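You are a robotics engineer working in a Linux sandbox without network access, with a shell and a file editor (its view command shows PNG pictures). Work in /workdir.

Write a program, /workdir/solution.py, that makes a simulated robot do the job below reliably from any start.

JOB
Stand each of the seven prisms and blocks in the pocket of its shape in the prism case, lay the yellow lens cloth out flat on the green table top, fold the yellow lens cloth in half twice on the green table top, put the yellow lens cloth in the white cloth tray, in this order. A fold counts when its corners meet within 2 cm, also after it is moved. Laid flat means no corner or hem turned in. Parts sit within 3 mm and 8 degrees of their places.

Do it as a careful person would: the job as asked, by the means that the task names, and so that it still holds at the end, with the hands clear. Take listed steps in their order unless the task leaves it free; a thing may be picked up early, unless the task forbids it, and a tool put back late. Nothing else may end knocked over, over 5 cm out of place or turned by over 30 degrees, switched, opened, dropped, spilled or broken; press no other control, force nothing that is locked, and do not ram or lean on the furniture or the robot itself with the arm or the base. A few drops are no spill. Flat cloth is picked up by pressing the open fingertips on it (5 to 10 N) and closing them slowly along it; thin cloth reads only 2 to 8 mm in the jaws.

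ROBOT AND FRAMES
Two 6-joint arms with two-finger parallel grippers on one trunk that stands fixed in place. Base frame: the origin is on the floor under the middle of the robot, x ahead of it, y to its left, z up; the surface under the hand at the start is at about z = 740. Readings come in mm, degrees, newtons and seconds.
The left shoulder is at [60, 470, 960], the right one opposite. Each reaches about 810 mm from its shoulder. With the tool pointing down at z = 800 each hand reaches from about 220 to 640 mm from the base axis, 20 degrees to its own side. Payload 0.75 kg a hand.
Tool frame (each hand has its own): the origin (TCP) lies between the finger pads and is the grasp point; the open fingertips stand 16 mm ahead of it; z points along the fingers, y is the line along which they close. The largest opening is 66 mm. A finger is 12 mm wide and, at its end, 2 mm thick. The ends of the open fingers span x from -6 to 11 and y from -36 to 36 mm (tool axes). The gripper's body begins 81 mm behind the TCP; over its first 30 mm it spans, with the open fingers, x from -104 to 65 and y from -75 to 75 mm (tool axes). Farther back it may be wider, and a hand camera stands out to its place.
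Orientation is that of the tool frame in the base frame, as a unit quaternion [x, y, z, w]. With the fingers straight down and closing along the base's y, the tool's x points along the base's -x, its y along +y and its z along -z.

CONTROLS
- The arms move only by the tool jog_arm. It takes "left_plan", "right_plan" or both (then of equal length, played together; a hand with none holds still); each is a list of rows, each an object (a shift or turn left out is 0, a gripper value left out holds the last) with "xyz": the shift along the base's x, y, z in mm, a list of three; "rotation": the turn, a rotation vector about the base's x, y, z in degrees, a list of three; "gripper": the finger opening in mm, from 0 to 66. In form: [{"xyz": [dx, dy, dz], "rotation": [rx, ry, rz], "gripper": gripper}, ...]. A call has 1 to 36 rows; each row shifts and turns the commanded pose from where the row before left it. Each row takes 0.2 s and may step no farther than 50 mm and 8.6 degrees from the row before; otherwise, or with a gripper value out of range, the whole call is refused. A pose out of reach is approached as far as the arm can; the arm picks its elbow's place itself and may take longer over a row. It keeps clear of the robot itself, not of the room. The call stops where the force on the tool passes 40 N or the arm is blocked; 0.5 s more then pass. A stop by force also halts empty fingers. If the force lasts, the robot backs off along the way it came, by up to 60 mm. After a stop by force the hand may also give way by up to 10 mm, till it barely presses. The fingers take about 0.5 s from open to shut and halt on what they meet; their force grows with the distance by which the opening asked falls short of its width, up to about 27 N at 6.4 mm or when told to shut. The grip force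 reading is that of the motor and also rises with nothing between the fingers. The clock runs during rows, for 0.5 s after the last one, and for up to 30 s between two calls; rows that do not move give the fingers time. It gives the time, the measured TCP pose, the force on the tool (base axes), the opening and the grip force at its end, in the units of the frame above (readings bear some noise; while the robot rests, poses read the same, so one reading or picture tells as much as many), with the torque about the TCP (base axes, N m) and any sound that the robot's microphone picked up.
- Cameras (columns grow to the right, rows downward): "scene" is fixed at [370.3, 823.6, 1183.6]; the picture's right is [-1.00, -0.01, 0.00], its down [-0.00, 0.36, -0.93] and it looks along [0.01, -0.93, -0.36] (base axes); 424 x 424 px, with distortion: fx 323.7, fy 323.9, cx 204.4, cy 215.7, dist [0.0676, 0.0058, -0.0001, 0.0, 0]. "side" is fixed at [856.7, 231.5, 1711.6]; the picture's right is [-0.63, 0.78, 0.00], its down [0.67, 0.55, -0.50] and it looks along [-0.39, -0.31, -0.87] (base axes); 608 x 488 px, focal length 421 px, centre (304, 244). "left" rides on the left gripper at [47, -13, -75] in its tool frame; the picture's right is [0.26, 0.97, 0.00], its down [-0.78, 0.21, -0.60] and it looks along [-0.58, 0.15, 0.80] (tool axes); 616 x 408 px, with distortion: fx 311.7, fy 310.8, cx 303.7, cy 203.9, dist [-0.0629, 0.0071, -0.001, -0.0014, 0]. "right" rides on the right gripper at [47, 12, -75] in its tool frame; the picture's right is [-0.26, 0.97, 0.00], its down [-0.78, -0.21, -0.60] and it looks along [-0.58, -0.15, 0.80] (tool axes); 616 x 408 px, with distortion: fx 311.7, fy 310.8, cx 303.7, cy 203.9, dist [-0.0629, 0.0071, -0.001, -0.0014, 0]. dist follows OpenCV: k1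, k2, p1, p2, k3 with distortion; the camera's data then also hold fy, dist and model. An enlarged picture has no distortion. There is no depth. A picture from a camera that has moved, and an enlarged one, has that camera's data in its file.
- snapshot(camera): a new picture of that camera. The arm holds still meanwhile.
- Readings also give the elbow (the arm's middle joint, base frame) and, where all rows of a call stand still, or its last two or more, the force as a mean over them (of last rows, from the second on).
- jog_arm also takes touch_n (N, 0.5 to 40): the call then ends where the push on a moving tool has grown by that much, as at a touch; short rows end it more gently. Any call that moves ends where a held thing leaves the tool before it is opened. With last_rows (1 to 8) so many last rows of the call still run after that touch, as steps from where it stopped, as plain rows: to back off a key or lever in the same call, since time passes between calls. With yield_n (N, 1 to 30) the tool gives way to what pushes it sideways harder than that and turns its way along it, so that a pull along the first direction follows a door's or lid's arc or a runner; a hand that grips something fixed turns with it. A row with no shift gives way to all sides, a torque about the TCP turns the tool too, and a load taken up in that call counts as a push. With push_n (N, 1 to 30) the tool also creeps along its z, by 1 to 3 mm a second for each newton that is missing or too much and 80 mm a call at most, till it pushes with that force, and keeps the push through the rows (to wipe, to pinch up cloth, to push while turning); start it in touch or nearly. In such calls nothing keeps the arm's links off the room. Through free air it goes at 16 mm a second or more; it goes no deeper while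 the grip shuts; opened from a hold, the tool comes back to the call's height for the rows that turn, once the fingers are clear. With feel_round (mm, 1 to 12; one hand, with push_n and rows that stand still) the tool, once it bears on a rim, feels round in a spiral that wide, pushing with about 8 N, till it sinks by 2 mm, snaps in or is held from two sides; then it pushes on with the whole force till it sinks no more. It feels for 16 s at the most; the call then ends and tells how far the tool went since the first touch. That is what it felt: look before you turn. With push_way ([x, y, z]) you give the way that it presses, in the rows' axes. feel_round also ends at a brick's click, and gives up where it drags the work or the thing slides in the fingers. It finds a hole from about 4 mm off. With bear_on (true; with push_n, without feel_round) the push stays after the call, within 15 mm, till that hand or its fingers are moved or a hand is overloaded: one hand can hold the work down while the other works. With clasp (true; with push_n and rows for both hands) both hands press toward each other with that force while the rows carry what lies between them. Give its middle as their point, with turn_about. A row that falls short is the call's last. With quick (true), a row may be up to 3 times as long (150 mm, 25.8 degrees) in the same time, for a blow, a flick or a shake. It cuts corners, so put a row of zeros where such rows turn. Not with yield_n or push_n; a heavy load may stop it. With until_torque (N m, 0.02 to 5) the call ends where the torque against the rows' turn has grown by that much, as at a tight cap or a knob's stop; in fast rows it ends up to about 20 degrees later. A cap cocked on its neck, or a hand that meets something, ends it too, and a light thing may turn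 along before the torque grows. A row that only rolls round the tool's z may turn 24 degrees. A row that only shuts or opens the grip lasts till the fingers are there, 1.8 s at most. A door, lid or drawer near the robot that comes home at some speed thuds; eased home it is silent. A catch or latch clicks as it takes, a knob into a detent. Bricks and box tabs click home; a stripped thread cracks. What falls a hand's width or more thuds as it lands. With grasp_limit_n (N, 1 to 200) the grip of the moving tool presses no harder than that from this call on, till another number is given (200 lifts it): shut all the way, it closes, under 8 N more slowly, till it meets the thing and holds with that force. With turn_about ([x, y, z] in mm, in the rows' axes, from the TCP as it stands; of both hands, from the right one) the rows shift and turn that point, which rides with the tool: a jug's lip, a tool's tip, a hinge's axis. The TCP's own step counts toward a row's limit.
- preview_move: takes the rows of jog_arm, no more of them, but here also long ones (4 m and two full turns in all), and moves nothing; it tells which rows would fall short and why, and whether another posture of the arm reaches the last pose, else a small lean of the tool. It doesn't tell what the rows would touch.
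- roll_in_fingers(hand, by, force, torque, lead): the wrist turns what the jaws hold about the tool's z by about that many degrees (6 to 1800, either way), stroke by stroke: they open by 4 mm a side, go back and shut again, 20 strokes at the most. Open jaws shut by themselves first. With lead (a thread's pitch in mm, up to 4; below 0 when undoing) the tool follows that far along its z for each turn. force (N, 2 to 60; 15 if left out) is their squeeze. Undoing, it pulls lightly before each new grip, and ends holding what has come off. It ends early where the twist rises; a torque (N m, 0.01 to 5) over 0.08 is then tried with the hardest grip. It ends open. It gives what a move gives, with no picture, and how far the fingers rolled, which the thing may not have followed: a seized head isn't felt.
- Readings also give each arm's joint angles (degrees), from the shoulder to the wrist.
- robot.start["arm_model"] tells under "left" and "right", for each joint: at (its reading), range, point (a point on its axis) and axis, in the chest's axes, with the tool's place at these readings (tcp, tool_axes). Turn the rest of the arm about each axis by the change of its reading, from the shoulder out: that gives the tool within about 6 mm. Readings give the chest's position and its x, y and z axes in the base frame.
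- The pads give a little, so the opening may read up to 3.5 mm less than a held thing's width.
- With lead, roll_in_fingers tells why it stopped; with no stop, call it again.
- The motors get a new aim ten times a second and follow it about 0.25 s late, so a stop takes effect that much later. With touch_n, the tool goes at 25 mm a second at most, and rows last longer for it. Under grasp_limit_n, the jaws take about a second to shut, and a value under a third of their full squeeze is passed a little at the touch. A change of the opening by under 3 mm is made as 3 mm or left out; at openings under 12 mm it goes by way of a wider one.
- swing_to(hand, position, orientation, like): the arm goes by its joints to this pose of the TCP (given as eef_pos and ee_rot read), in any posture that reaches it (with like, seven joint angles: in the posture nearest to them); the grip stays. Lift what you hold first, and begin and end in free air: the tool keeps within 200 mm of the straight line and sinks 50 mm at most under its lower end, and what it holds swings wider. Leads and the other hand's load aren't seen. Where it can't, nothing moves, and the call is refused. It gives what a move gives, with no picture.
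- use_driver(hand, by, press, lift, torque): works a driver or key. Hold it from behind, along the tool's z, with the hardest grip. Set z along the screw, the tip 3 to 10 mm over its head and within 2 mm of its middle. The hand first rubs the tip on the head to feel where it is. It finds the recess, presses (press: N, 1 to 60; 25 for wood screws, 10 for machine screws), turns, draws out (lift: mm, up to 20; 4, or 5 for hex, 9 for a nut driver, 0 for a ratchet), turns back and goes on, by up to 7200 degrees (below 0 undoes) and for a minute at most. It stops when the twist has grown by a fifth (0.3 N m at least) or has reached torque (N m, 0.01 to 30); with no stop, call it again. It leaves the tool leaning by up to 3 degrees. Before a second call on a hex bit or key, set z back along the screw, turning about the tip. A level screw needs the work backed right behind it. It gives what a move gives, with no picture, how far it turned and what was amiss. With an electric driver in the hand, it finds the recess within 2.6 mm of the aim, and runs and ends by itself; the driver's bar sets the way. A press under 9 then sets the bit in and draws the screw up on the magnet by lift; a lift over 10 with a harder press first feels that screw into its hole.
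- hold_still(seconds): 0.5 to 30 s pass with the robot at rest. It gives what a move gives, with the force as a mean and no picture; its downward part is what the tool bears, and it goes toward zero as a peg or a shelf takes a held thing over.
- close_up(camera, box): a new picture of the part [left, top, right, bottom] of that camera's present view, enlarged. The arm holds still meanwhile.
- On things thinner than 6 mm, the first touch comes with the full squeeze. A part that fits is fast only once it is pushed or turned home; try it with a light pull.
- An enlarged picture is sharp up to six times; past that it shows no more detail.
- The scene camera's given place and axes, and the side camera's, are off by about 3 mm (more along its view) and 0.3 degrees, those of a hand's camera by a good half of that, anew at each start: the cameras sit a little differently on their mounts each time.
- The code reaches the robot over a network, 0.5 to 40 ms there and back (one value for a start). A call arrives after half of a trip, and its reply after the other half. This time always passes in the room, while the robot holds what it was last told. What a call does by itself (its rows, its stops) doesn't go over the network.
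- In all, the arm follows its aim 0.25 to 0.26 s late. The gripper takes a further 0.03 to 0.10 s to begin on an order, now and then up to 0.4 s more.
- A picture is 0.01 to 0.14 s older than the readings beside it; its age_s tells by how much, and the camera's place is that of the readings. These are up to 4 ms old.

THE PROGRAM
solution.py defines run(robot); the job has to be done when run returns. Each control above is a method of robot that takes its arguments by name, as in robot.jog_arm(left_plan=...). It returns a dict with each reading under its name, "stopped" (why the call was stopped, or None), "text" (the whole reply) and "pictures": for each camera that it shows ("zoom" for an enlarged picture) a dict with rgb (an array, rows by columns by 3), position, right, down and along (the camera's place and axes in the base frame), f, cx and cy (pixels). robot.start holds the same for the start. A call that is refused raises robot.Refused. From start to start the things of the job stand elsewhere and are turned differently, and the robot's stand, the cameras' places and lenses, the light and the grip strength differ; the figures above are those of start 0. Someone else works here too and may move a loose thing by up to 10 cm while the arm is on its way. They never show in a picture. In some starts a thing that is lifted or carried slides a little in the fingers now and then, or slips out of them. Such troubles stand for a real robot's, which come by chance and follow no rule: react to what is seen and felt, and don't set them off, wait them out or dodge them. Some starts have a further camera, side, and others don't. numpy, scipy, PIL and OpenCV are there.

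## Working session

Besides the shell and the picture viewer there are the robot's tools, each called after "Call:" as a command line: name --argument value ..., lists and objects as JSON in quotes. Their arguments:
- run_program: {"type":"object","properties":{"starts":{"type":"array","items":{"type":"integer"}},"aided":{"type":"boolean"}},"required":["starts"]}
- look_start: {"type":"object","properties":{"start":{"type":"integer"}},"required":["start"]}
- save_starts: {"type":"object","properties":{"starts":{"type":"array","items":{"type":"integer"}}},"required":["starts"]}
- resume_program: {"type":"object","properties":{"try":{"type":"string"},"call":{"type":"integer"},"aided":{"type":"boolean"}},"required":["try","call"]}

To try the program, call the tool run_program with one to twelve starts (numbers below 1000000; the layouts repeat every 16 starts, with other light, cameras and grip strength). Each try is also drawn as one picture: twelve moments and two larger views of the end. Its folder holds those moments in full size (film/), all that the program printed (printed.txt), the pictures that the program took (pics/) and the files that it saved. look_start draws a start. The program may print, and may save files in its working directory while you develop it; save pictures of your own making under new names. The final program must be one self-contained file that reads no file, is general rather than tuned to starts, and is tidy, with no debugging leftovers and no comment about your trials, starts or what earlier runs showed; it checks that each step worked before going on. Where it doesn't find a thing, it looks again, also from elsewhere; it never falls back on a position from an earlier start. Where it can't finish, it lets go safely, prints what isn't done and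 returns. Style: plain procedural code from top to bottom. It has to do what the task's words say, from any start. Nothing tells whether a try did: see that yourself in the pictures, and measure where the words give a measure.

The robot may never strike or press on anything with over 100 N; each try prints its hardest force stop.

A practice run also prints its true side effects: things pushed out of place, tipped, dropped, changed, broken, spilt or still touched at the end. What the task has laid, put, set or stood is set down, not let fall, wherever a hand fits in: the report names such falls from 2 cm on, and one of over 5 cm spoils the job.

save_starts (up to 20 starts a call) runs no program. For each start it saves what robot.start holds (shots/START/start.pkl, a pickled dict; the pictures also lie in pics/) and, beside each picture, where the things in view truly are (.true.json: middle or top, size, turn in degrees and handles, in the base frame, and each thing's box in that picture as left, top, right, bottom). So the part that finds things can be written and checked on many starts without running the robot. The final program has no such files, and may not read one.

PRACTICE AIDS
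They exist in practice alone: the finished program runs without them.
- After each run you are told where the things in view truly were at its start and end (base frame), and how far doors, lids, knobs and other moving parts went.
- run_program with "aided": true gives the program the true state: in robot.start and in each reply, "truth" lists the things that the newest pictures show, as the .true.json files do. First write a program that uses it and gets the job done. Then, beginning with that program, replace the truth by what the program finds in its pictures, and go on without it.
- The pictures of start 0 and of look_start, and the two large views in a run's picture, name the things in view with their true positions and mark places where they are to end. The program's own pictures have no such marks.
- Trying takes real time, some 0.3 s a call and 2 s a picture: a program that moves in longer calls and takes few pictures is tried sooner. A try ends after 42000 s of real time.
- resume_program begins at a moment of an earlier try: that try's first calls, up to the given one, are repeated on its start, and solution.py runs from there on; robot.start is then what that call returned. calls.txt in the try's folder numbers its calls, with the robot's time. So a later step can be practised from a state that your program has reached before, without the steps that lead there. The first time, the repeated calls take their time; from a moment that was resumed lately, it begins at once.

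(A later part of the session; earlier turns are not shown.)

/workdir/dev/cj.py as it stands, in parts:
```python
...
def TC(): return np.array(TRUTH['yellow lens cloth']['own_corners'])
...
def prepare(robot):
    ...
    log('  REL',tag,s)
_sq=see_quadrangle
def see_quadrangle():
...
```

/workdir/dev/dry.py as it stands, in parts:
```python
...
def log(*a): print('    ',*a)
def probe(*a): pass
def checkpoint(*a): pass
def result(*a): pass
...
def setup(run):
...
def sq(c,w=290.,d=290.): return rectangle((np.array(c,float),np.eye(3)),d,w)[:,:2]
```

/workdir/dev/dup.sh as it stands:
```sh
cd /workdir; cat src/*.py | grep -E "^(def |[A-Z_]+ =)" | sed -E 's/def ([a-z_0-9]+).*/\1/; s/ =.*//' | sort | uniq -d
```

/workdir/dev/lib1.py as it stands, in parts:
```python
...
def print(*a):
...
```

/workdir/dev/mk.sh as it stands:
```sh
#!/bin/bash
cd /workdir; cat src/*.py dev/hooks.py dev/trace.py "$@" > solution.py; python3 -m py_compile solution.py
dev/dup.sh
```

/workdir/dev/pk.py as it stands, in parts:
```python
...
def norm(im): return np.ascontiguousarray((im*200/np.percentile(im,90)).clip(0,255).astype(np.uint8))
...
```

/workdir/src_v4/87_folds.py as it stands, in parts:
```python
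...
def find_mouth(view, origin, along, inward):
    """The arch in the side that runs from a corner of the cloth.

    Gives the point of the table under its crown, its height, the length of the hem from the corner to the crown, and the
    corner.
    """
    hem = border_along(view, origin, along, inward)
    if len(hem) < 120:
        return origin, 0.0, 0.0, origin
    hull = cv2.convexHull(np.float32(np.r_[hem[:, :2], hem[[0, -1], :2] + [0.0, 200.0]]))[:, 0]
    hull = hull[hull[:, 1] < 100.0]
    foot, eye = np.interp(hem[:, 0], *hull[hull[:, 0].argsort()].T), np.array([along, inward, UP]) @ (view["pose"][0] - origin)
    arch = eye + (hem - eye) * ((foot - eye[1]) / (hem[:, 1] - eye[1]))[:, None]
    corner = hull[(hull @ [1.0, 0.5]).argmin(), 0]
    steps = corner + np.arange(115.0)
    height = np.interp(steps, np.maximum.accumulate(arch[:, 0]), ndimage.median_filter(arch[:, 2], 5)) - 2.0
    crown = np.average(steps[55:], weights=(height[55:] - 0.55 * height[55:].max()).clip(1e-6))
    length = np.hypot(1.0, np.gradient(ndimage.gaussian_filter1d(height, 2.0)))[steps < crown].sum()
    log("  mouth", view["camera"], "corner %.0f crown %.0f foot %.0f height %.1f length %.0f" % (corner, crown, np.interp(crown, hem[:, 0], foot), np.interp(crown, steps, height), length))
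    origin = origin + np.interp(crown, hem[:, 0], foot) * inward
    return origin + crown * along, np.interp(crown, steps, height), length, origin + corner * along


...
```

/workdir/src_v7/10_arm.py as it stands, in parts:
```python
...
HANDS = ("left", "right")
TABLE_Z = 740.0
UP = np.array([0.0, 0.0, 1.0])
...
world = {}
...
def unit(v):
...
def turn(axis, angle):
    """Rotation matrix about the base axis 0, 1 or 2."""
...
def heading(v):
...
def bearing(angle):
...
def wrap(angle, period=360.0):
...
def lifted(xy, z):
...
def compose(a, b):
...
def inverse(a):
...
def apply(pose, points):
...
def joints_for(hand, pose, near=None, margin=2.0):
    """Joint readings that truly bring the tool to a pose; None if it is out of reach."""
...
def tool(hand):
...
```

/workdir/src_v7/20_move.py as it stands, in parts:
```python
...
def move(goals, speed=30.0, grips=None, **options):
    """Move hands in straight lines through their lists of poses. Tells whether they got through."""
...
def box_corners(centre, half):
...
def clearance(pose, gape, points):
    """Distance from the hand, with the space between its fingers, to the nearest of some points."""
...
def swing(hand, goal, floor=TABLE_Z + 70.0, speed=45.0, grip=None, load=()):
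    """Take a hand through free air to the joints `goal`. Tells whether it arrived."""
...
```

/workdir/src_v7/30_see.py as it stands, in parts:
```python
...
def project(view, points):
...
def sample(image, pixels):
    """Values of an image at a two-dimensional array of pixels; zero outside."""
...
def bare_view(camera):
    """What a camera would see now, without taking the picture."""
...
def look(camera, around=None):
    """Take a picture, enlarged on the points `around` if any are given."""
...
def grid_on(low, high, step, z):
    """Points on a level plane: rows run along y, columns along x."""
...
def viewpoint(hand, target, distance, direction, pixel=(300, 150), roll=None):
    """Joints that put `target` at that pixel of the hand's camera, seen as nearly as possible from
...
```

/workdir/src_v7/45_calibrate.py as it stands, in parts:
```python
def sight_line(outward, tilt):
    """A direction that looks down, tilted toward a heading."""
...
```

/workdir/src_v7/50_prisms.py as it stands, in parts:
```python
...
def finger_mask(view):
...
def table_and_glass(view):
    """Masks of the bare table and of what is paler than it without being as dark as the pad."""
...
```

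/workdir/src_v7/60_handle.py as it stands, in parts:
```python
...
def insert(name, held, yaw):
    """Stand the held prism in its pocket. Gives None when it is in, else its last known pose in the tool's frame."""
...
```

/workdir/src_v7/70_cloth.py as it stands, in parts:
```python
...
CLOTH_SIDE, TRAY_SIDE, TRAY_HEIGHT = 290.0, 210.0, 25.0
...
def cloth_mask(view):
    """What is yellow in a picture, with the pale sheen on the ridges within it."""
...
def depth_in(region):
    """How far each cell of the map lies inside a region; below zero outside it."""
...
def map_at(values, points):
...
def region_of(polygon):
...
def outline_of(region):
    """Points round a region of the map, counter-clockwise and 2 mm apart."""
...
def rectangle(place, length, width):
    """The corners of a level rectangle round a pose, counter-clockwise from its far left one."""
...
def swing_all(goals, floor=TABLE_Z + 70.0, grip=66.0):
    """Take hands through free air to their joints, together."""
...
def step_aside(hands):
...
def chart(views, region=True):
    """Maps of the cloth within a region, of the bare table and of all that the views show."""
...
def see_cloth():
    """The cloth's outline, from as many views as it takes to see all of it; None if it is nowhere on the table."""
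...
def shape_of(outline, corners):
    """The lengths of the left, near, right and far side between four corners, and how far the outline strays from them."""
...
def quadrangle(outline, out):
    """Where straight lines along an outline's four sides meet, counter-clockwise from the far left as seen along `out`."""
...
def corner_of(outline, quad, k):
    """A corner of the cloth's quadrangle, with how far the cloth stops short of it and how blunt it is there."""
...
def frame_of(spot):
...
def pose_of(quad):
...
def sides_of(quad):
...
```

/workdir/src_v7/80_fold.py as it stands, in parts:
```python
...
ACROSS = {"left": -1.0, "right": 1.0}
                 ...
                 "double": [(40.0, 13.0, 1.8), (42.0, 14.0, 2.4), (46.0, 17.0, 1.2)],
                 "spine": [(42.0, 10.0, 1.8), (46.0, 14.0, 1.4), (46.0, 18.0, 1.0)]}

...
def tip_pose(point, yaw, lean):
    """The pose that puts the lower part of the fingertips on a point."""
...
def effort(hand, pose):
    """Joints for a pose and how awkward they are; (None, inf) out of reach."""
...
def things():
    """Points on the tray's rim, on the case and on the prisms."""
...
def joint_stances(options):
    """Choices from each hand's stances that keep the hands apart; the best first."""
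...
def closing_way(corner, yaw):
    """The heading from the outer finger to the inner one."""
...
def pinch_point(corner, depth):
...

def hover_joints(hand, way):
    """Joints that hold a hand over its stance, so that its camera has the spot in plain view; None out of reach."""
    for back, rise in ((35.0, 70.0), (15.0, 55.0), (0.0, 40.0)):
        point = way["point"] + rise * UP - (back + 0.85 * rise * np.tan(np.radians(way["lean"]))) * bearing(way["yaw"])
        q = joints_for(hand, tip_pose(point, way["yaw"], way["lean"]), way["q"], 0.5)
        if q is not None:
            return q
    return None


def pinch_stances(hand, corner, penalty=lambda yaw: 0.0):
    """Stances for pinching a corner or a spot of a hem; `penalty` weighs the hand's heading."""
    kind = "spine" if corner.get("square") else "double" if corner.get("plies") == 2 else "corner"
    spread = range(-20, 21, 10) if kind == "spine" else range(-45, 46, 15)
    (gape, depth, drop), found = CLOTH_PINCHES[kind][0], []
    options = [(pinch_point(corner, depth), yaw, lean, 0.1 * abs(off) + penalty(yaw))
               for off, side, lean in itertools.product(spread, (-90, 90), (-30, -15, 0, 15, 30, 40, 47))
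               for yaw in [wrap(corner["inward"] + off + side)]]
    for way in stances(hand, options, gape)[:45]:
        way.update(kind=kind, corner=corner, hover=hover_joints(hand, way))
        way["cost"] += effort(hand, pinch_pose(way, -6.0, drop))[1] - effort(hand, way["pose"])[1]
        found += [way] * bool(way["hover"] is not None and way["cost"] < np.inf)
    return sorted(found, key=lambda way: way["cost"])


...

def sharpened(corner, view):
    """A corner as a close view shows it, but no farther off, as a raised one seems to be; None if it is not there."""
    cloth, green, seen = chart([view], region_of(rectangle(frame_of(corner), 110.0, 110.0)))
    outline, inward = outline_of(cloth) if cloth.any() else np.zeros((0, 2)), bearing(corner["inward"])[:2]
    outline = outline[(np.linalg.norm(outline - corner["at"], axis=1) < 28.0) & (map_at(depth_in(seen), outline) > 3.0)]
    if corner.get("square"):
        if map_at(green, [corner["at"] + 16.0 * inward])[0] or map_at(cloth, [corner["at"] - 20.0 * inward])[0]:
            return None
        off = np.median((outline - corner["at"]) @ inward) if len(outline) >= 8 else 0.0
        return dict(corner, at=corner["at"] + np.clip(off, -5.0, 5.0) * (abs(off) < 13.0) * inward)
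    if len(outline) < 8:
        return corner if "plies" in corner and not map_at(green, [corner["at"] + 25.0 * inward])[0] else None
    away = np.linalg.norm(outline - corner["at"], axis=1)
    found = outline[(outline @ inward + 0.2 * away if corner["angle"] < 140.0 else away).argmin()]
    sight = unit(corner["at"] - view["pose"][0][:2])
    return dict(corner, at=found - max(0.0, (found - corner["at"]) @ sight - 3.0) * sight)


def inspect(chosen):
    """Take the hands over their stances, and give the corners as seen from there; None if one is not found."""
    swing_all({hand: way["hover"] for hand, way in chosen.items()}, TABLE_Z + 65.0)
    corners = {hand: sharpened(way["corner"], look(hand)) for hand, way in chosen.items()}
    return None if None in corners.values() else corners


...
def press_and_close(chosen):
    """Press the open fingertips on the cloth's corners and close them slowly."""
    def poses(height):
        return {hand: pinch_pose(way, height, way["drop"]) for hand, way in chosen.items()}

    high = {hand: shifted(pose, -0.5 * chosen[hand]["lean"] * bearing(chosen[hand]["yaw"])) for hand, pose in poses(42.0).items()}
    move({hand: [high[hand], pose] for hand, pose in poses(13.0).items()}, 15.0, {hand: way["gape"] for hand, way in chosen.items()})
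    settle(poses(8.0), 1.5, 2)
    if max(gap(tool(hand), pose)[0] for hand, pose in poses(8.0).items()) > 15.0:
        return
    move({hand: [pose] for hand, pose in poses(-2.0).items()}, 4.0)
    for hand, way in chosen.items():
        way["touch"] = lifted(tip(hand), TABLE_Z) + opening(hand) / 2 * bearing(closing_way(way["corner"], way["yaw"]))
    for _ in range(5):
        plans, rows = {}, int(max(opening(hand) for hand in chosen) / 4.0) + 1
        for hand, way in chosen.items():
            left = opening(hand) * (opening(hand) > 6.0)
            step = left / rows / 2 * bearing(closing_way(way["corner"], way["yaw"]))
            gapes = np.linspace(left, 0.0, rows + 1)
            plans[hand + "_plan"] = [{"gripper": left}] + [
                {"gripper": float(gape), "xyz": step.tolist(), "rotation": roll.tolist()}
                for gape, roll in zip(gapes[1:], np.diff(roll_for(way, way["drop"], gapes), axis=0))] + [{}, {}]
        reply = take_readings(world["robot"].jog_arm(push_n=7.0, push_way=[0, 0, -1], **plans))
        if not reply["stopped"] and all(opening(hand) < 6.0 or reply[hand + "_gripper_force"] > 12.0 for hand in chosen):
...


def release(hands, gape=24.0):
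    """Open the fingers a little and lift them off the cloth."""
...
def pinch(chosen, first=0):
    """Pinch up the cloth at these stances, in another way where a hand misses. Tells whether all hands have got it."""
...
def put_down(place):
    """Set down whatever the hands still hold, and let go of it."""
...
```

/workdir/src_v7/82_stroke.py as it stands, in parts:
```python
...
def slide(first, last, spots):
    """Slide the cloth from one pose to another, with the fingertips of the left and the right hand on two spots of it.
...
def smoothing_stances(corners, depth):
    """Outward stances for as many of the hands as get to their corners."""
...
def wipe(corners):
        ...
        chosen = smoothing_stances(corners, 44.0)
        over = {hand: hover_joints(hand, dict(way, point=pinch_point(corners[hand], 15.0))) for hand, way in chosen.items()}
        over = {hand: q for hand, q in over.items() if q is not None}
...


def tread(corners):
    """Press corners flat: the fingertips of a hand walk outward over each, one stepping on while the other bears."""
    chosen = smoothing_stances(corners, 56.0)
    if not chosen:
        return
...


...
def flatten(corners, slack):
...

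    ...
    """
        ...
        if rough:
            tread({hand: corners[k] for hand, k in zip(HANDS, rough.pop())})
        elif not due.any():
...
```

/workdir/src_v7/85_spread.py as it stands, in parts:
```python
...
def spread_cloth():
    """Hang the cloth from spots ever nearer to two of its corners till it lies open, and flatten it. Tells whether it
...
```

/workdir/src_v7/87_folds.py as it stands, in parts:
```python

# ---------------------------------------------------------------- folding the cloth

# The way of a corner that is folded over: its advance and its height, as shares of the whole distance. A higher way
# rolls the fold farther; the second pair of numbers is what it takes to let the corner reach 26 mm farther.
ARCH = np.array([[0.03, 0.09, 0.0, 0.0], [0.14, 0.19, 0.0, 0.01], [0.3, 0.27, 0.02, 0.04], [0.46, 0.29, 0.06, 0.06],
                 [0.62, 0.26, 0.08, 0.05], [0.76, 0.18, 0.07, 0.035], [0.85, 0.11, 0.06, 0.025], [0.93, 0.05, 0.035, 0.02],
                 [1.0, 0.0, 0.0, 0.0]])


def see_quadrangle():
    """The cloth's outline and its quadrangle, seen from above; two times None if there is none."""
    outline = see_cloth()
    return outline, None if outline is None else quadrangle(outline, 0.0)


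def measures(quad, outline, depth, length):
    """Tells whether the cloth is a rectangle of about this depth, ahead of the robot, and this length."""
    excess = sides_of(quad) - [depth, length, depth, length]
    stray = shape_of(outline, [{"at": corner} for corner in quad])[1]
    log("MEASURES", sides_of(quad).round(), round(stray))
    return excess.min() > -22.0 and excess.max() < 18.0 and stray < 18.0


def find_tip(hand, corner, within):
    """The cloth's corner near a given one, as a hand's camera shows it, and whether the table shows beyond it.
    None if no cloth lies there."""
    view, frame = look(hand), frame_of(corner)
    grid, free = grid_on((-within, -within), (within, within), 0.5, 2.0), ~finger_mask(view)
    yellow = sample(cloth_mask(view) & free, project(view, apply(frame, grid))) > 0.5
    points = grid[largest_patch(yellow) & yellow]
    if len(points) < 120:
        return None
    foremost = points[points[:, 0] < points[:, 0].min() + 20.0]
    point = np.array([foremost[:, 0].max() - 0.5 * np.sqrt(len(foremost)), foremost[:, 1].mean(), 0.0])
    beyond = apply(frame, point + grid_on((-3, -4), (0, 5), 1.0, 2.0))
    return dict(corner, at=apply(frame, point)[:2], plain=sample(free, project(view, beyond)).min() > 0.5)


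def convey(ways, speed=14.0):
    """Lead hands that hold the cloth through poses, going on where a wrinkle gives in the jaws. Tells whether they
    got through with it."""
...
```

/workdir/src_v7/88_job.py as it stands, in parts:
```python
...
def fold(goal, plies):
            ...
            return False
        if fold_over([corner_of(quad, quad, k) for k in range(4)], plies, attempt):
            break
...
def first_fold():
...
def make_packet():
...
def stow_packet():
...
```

```bash
cd /workdir; python3 - <<'E'
import sys; sys.path.insert(0,'dev'); from ed import F
f=F('src/80_fold.py')
f.rep('''                 "spine": [(42.0, 10.0, 1.8), (46.0, 14.0, 1.4), (46.0, 18.0, 1.0)]}''','''                 "ridge": [(40.0, 0.0, 0.0), (46.0, 0.0, 0.0), (52.0, 0.0, 0.0)]}''')
f.set('hover_joints','''def hover_joints(hand, way):
    """Joints that hold a hand over its stance, so that its camera has the spot in plain view; None out of reach."""
    for back, rise in ((10.0, 120.0), (0.0, 85.0)) if way["kind"] == "ridge" else ((35.0, 70.0), (15.0, 55.0), (0.0, 40.0)):
        point = way["point"] + rise * UP - (back + 0.85 * rise * np.tan(np.radians(way["lean"]))) * bearing(way["yaw"])
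        q = joints_for(hand, tip_pose(point, way["yaw"], way["lean"]), way["q"], 0.5)
        if q is not None:
            return q
    return None
''')
f.rep('''    kind = "spine" if corner.get("square") else "double" if corner.get("plies") == 2 else "corner"
    spread = range(-20, 21, 10) if kind == "spine" else range(-45, 46, 15)
''','''    kind = corner.get("kind", "corner")
    spread = [0] if kind == "ridge" else range(-45, 46, 15)
''')
f.set('sharpened','''def centred(spot, view):
    """A spot of the cloth's middle line, midway between the hems that a view shows; None if it does not show them."""
    grid = grid_on((-190, 0), (191, 50), 1.0, 2.0)
    pixels, spans = project(view, apply(frame_of(spot), grid)), []
    for yellow, green in zip(*(sample(mask, pixels) > 0.5 for mask in (cloth_mask(view), table_and_glass(view)[0]))):
        first, last = yellow.argmax(), len(yellow) - 1 - yellow[::-1].argmax()
        if abs(last - first - CLOTH_SIDE) < 22.0 and green[first - 9:first].any() and green[last:last + 9].any():
            spans.append(grid[0, [first, last], 0])
    log("  centred", len(spans), spans and np.median(spans, axis=0))
    return dict(spot, at=pinch_point(spot, np.median(np.mean(spans, axis=1)) + spot["bias"])[:2]) if len(spans) > 4 else None


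def sharpened(corner, view):
    """A corner as a close view shows it, but no farther off, as a raised one seems to be; None if it is not there."""
    cloth, green, seen = chart([view], region_of(rectangle(frame_of(corner), 110.0, 110.0)))
    outline, inward = outline_of(cloth) if cloth.any() else np.zeros((0, 2)), bearing(corner["inward"])[:2]
    outline = outline[(np.linalg.norm(outline - corner["at"], axis=1) < 28.0) & (map_at(depth_in(seen), outline) > 3.0)]
    if len(outline) < 8:
        return corner if "kind" in corner and not map_at(green, [corner["at"] + 25.0 * inward])[0] else None
    away = np.linalg.norm(outline - corner["at"], axis=1)
    found = outline[(outline @ inward + 0.2 * away if corner["angle"] < 140.0 else away).argmin()]
    sight = unit(corner["at"] - view["pose"][0][:2])
    return dict(corner, at=found - max(0.0, (found - corner["at"]) @ sight - 3.0) * sight)
''')
f.rep('''{hand: sharpened(way["corner"], look(hand)) for hand, way in chosen.items()}''','''{hand: (centred if way["kind"] == "ridge" else sharpened)(way["corner"], look(hand)) for hand, way in chosen.items()}''')
f.rep('''            step = left / rows / 2 * bearing(closing_way(way["corner"], way["yaw"]))''','''            step = left / rows / 2 * bearing(closing_way(way["corner"], way["yaw"])) * (way["kind"] != "ridge")''')
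open('src/87_folds.py','w').write('''

# ---------------------------------------------------------------- folding the cloth

def see_quadrangle():
    """The cloth's outline and its quadrangle, seen from above; two times None if there is none."""
    outline = see_cloth()
    return outline, None if outline is None else quadrangle(outline, 0.0)


def measures(quad, outline, depth, length):
    """Tells whether the cloth is a rectangle of about this depth, ahead of the robot, and this length."""
    excess = sides_of(quad) - [depth, length, depth, length]
    stray = shape_of(outline, [{"at": corner} for corner in quad])[1]
    log("MEASURES", sides_of(quad).round(), round(stray))
    return excess.min() > -22.0 and excess.max() < 18.0 and stray < 18.0


def convey(ways, speed=14.0):
    """Lead hands that hold the cloth through poses, going on where a wrinkle gives in the jaws. Tells whether they
    got through with it."""
    for _ in range(3):
        through = move(ways, speed)
        if through or not all(map(has_cloth, ways)):
            break
        ways = {hand: way[-1:] for hand, way in ways.items()}
    return through and all(map(has_cloth, ways))


def ridge_way(first):
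    """Poses of the cloth's middle line, in stages: it is lifted till both halves hang free, and trailed onto the table."""
    x, y, _ = first[0]
    if world["landing"] == "edge":
        near = world["edge"] - 30.0
        down = [(0, 150), (5, 112)], [(50, 110), (90, 100), (130, 78), (170, 45), (205, 20), (245, 9)]
    else:
        near = world["edge"] + 40.0
        down = [(0, 155), (25, 138)], [(70, 116), (105, 85), (140, 48), (165, 20), (185, 9)]
    stages = [[(x, 25), (x, 70)], [(x, 130), (x, 170), (near + 30.0, 175), (near, 170)]] + [[(near + dx, z) for dx, z in part] for part in down]
    return [[(np.array([at, y, TABLE_Z + z]), first[1] if at == x else np.eye(3)) for at, z in stage] for stage in stages]


def ridge_stances(quad, first, frames):
    """Stances of both hands on the cloth's middle line, from which they can take it from its first pose to the others."""
    ends, options, points = {"left": quad[:2].mean(axis=0), "right": quad[2:].mean(axis=0)}, {}, things()
    for hand, end in ends.items():
        along = unit(quad.mean(axis=0) - end)
        spot = {"at": end + world["inset"] * along, "inward": heading(along) - 90.0, "angle": 180.0, "kind": "ridge",
                "bias": world["bias"] * ACROSS[hand]}
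        ways = pinch_stances(hand, spot, lambda yaw: 0.15 * abs(wrap(yaw - heading(along))))
        for way in ways:
            poses = [compose(frame, compose(inverse(first), way["pose"])) for frame in frames]
            way["cost"] += max(effort(hand, pose)[1] if clearance(pose, 24.0, points) > 8.0 else np.inf for pose in poses)
        options[hand] = sorted((way for way in ways if way["cost"] < np.inf), key=lambda way: way["cost"])
    return next(joint_stances(options), None)


def fold_over(quad, attempt):
    """Pinch up the cloth's middle line, let both halves hang side by side and lay them down as one. Tells whether the
    hands got through."""
    first = pose_of(quad)
    stages = ridge_way(first)
    chosen = ridge_stances(quad, first, [stage[-1] for stage in stages])
    log(" fold", world["landing"], chosen and {h[0]: (round(w["yaw"]), w["lean"], round(w["cost"])) for h, w in chosen.items()})
    if chosen is None or not pinch(chosen, attempt):
        return False
    holds = {hand: compose(inverse(first), tool(hand)) for hand in HANDS}
    probe("pinched", HANDS)
    for stage in stages:
        if not convey({hand: [compose(frame, hold) for frame in stage] for hand, hold in holds.items()}):
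            return False
        probe("stage", [])
        result("stage")
    release(HANDS, 16.0)
    world["cloth"] = stages[-1][-1][0] - [CLOTH_SIDE / 4 - 15.0, 0.0, 0.0]
    probe("let go", HANDS)
    return True


def towing_turns(points, out):
    """By how much a packet has turned at each point of the way along which its corner, pointing along `out`, is towed."""
    tail, headings = points[0] - 90.0 * bearing(out), []
    for point in points:
        headings.append(heading(point - tail))
        tail = point - 90.0 * bearing(headings[-1])
    return np.unwrap(wrap(np.array(headings) - out), period=360.0)


def stow(quad, attempt):
    """Pinch the packet at its closed corner, where all layers are joined, and tow it over the rim into the tray.
    Tells whether the hand got through."""
    corner = dict(corner_of(quad, quad, 3), kind="double")
    over_rim = [[75, 185, 14], [75, 155, 48], [70, 100, 54], [45, 40, 50], [0, -12, 42], [-50, -50, 28], [-50, -50, 10]]
    points = np.concatenate([[pinch_point(corner, 33.0) + 12.0 * UP], apply(world["tray"], over_rim)])
    turns = towing_turns(points, corner["inward"] + 180.0)
    ways = pinch_stances("right", corner, lambda yaw: 0.5 * abs(wrap(yaw - corner["inward"] + 90.0)))
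    step_aside(["left"])
    log(" stow", ways and (round(ways[0]["yaw"]), ways[0]["lean"], round(ways[0]["cost"])), turns.round())
    if not ways or not pinch({"right": ways[0]}, attempt):
        return False
    yaws = ways[0]["yaw"] + turns
    world["cloth"] = world["tray"][0]
    for part in (slice(0, 2), slice(2, 5), slice(5, 7), slice(7, None)):
        if not lead({"right": points[part]}, {"right": yaws[part]}, 12.0):
            return False
        probe("down", [])
        result("tow")
    release(["right"])
    probe("let go", ["right"])
    return True
''')
f=F('src/88_job.py')
f.rep('fold_over([corner_of(quad, quad, k) for k in range(4)], plies, attempt)','fold_over(quad, attempt)')
f=F('src/82_stroke.py')
f.rep('''            tread({hand: corners[k] for hand, k in zip(HANDS, rough.pop())})''','''            tread({hand: corners[k] for hand, k in zip(HANDS, rough.pop()) if corners[k]["short"] < 18.0 or scraped[1]})''')
f.rep('''    chosen = smoothing_stances(corners, 56.0)
''','''    chosen = corners and smoothing_stances(corners, 56.0)
''')
f.rep('''dict(way, point=pinch_point(corners[hand], 15.0))''','''dict(way, kind="corner", point=pinch_point(corners[hand], 15.0))''')
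E
cat > /tmp/t.py <<'E'
exec(open('/workdir/dev/dry.py').read())
def rel(*a): pass
def lead(w,y,s,_l=lead):
    r=_l(w,y,s); print("   lead",r,np.round(y["right"][-1]),round(world["right"]["stance"]["yaw"]),world["right"]["stance"]["lean"],world["right"]["q"].round()); return r
def inspect(ch):
    swing_all({hand: way["hover"] for hand, way in ch.items()}, TABLE_Z + 65.0)
    for h,w in ch.items():
        v=bare_view(h); v.update(camera=h,opening=66.)
        if w['kind']=='ridge': print('   vis',h,[sample(~finger_mask(v),project(v,apply(frame_of(w['corner']),grid_on((x-12,0),(x+12,50),2,2.)))).min(1).mean().round(2) for x in (-147,147)])
    return {h:w['corner'] for h,w in ch.items()}
def take_readings(r,c=None): return {'stopped':None}
for run in ('097_start32','097_start35','097_start46'):
  for l in ('edge','table'):
    setup(run); p=world['place'][0]; print(run,p,world['tray'][0].round(),round(heading(world['tray'][1][:,0])),world['edge']); world.update(landing=l,inset=30.,bias=0.)
    print(fold_over(sq(p+[7,-5,0]),0)); g=np.array([395.0, min(p[1] + 70.0, -60.0), TABLE_Z]); world['inset']=20.
    print('slide',slide((lifted(world['cloth'],740),np.eye(3)),(g,turn(2,-90)),np.outer([1,-1],[-40.,90.])))
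    print(fold_over(sq(g,145.),0))
    if l=='edge': print(stow(sq(world["cloth"],145.,145.),0))
E
python3 /tmp/t.py 2>&1 | cut -c1-170 | sed 's/np.float32//g' | head -90
```

```text
097_start32 [ 390. -185.  740.] [ 392. -604.  743.] 6 225.0
Traceback (most recent call last):
  File "/tmp/t.py", line 15, in <module>
    print(fold_over(sq(p+[7,-5,0]),0)); g=np.array([395.0, min(p[1] + 70.0, -60.0), TABLE_Z]); world['inset']=20.
          ~~~~~~~~~^^^^^^^^^^^^^^^^^^
  File "<string>", line 2385, in fold_over
  File "<string>", line 2372, in ridge_stances
  File "<string>", line 1757, in pinch_stances
  File "<string>", line 1740, in hover_joints
KeyError: 'kind'
```

```bash
cd /workdir; python3 - <<'E'
import sys; sys.path.insert(0,'dev'); from ed import F
f=F('src/80_fold.py')
f.rep('way.update(kind=kind, corner=corner, hover=hover_joints(hand, way))','way.update(kind=kind, corner=corner, hover=hover_joints(hand, way, kind))')
f.rep('def hover_joints(hand, way):','def hover_joints(hand, way, kind):')
f.rep('(0.0, 85.0)) if way["kind"] == "ridge"','(0.0, 85.0)) if kind == "ridge"')
f=F('src/82_stroke.py')
f.rep('''dict(way, kind="corner", point=pinch_point(corners[hand], 15.0)))''','''dict(way, point=pinch_point(corners[hand], 15.0)), "corner")''')
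E
python3 /tmp/t.py 2>&1 | cut -c1-170 | sed 's/np.float32//g' | head -90
```

```text
097_start32 [ 390. -185.  740.] [ 392. -604.  743.] 6 225.0
      fold edge {'l': (-90, 30, 27), 'r': (90, 0, 8)}
   vis left [(1.0), (0.8)]
   vis right [(1.0), (0.96)]
True
     NO SLIDE [ 382.5 -190.   740. ] [ 395. -115.  740.] [-40.  90.   0.] {'left': 0, 'right': 19}
slide False
      fold edge {'l': (-90, 30, 21), 'r': (90, 40, 54)}
   vis left [(1.0), (0.8)]
   vis right [(0.6), (1.0)]
True
      stow (45, 0, 4) [  0. -31. -33. -37. -47. -61. -74. -74.]
   lead True 14.0 15 0 [  8.  28. 111.  -1.  42.  -4.]
   lead True -2.0 -5 0 [-14.  22. 112.  -1.  46.  -6.]
   lead True -29.0 -25 0 [-33.  20. 122.  -1.  39.  -6.]
   lead True -29.0 -30 -10 [-33.  27. 114.  -2.  49.   0.]
True
097_start32 [ 390. -185.  740.] [ 392. -604.  743.] 6 225.0
      fold table {'l': (-90, 30, 39), 'r': (90, 0, 8)}
   vis left [(1.0), (0.8)]
   vis right [(1.0), (0.96)]
True
     NO SLIDE [ 392.5 -190.   740. ] [ 395. -115.  740.] [-40.  90.   0.] {'left': 0, 'right': 19}
slide False
      fold table {'l': (-90, 30, 25), 'r': (90, 40, 38)}
   vis left [(1.0), (0.8)]
   vis right [(0.6), (1.0)]
True
097_start35 [420.   0. 740.] [ 360. -422.  743.] -14 221.0
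      fold edge {'l': (-90, 15, 6), 'r': (90, 0, 4)}
   vis left [(1.0), (0.98)]
   vis right [(1.0), (0.88)]
True
slide True
      fold edge {'l': (-90, 30, 32), 'r': (90, 40, 58)}
   vis left [(1.0), (0.8)]
   vis right [(0.51), (1.0)]
True
      stow (45, 0, 4) [  0. -17. -27. -41. -58. -76. -90. -90.]
   lead True 28.0 30 0 [26. 38. 90.  2. 51. -1.]
   lead True -13.0 -5 0 [ 11.  19. 117.   2.  44.  19.]
   lead True -45.0 -40 -10 [ -3.  11. 138.  12.  39.  32.]
   lead True -45.0 -45 -20 [ -9.  19. 133.  19.  45.  25.]
True
097_start35 [420.   0. 740.] [ 360. -422.  743.] -14 221.0
      fold table {'l': (-90, 15, 3), 'r': (90, 15, 4)}
   vis left [(1.0), (0.98)]
   vis right [(0.88), (1.0)]
True
slide True
      fold table {'l': (-90, 30, 21), 'r': (90, 40, 43)}
   vis left [(1.0), (0.8)]
   vis right [(0.51), (1.0)]
True
097_start46 [ 420. -110.  740.] [ 346. -532.  743.] -14 177.0
      fold edge {'l': (-90, 15, 3), 'r': (90, 0, 4)}
   vis left [(1.0), (0.95)]
   vis right [(1.0), (0.92)]
True
     NO SLIDE [ 334.5 -115.   740. ] [395. -60. 740.] [-40.  90.   0.] {'left': 0, 'right': 20}
slide False
      fold edge {'l': (-90, 30, 32), 'r': (90, 40, 64)}
   vis left [(1.0), (0.76)]
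   vis right [(0.6), (1.0)]
True
      stow (45, 0, 4) [  0. -21. -30. -43. -59. -76. -91. -91.]
   lead True 24.0 30 0 [ 14.  31. 105.  -1.  45. -15.]
   lead True -14.0 -15 0 [ -5.  16. 122.  -1.  42.  11.]
   lead True -46.0 -45 -10 [-26.  13. 136.   3.  42.  16.]
   lead True -46.0 -45 -10 [-26.  16. 136.   4.  38.  16.]
True
097_start46 [ 420. -110.  740.] [ 346. -532.  743.] -14 177.0
      fold table {'l': (-90, 15, 3), 'r': (90, 0, 4)}
   vis left [(1.0), (0.95)]
   vis right [(1.0), (0.92)]
True
slide True
      fold table {'l': (-90, 30, 23), 'r': (90, 40, 45)}
   vis left [(1.0), (0.76)]
   vis right [(0.6), (1.0)]
True
```

```bash
cd /workdir; python3 - <<'E'
s=open('dev/cj.py').read()
a=s.index('_sq=see_quadrangle'); s=s[:a]
s+='''def peek(tag):
    T=TC(); c=lifted(T[T[:,1].argmax()],745); world['tag']='film:'+tag; step_aside(['right'])
    for d,sl in ((270.,sight_line(-75.,55.)),(200.,sight_line(-60.,15.))):
        q=viewpoint('left',c,d,sl,(300,120))
        if q is not None and swing('left',q): look('left',box_corners(c+[10,-10,0],[35,35,5]))
    world['tag']=None
'''
open('dev/cj.py','w').write(s)
E
cat > dev/e82.py <<'E'
_sc2=see_cloth
def see_cloth():
    if world['readings']['clock']>LIMIT and world.get('phase')=='spread': raise RuntimeError('time')
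    return _sc2()
_fl=flatten
def flatten(c,s):
    return _fl(c,s+5.)
LIMIT=800
def main(robot):
    prepare(robot); rng=np.random.default_rng(int(abs(robot.start['left_eef_pos'][0])*10))
    for k in range(9):
        world.update(phase='spread')
        if not spread_cloth(): break
        result('flat'); checkpoint('flat%d'%k); world.update(phase='fold',landing=rng.choice(['edge','table']),inset=30.,bias=0.)
        r=first_fold(); log('OUT1',world['landing'],r)
        if not r:
            world.update(landing=rng.choice(['edge','table']),inset=20.); r=make_packet(); log('OUT2',world['landing'],r)
        put_down(world['place'])
        if not r:
            peek('peek')
            if world['readings']['clock']>LIMIT-230: log('OUT3',stow_packet()); break
E
dev/mk.sh dev/cj.py dev/e82.py; grep -n "def sight_line" -A4 src/*.py | cut -c1-150
```

```text
src/45_calibrate.py:3:def sight_line(outward, tilt):
src/45_calibrate.py-4-    """A direction that looks down, tilted toward a heading."""
src/45_calibrate.py-5-    return bearing(outward) * np.sin(np.radians(tilt)) - UP * np.cos(np.radians(tilt))
src/45_calibrate.py-6-
src/45_calibrate.py-7-
```

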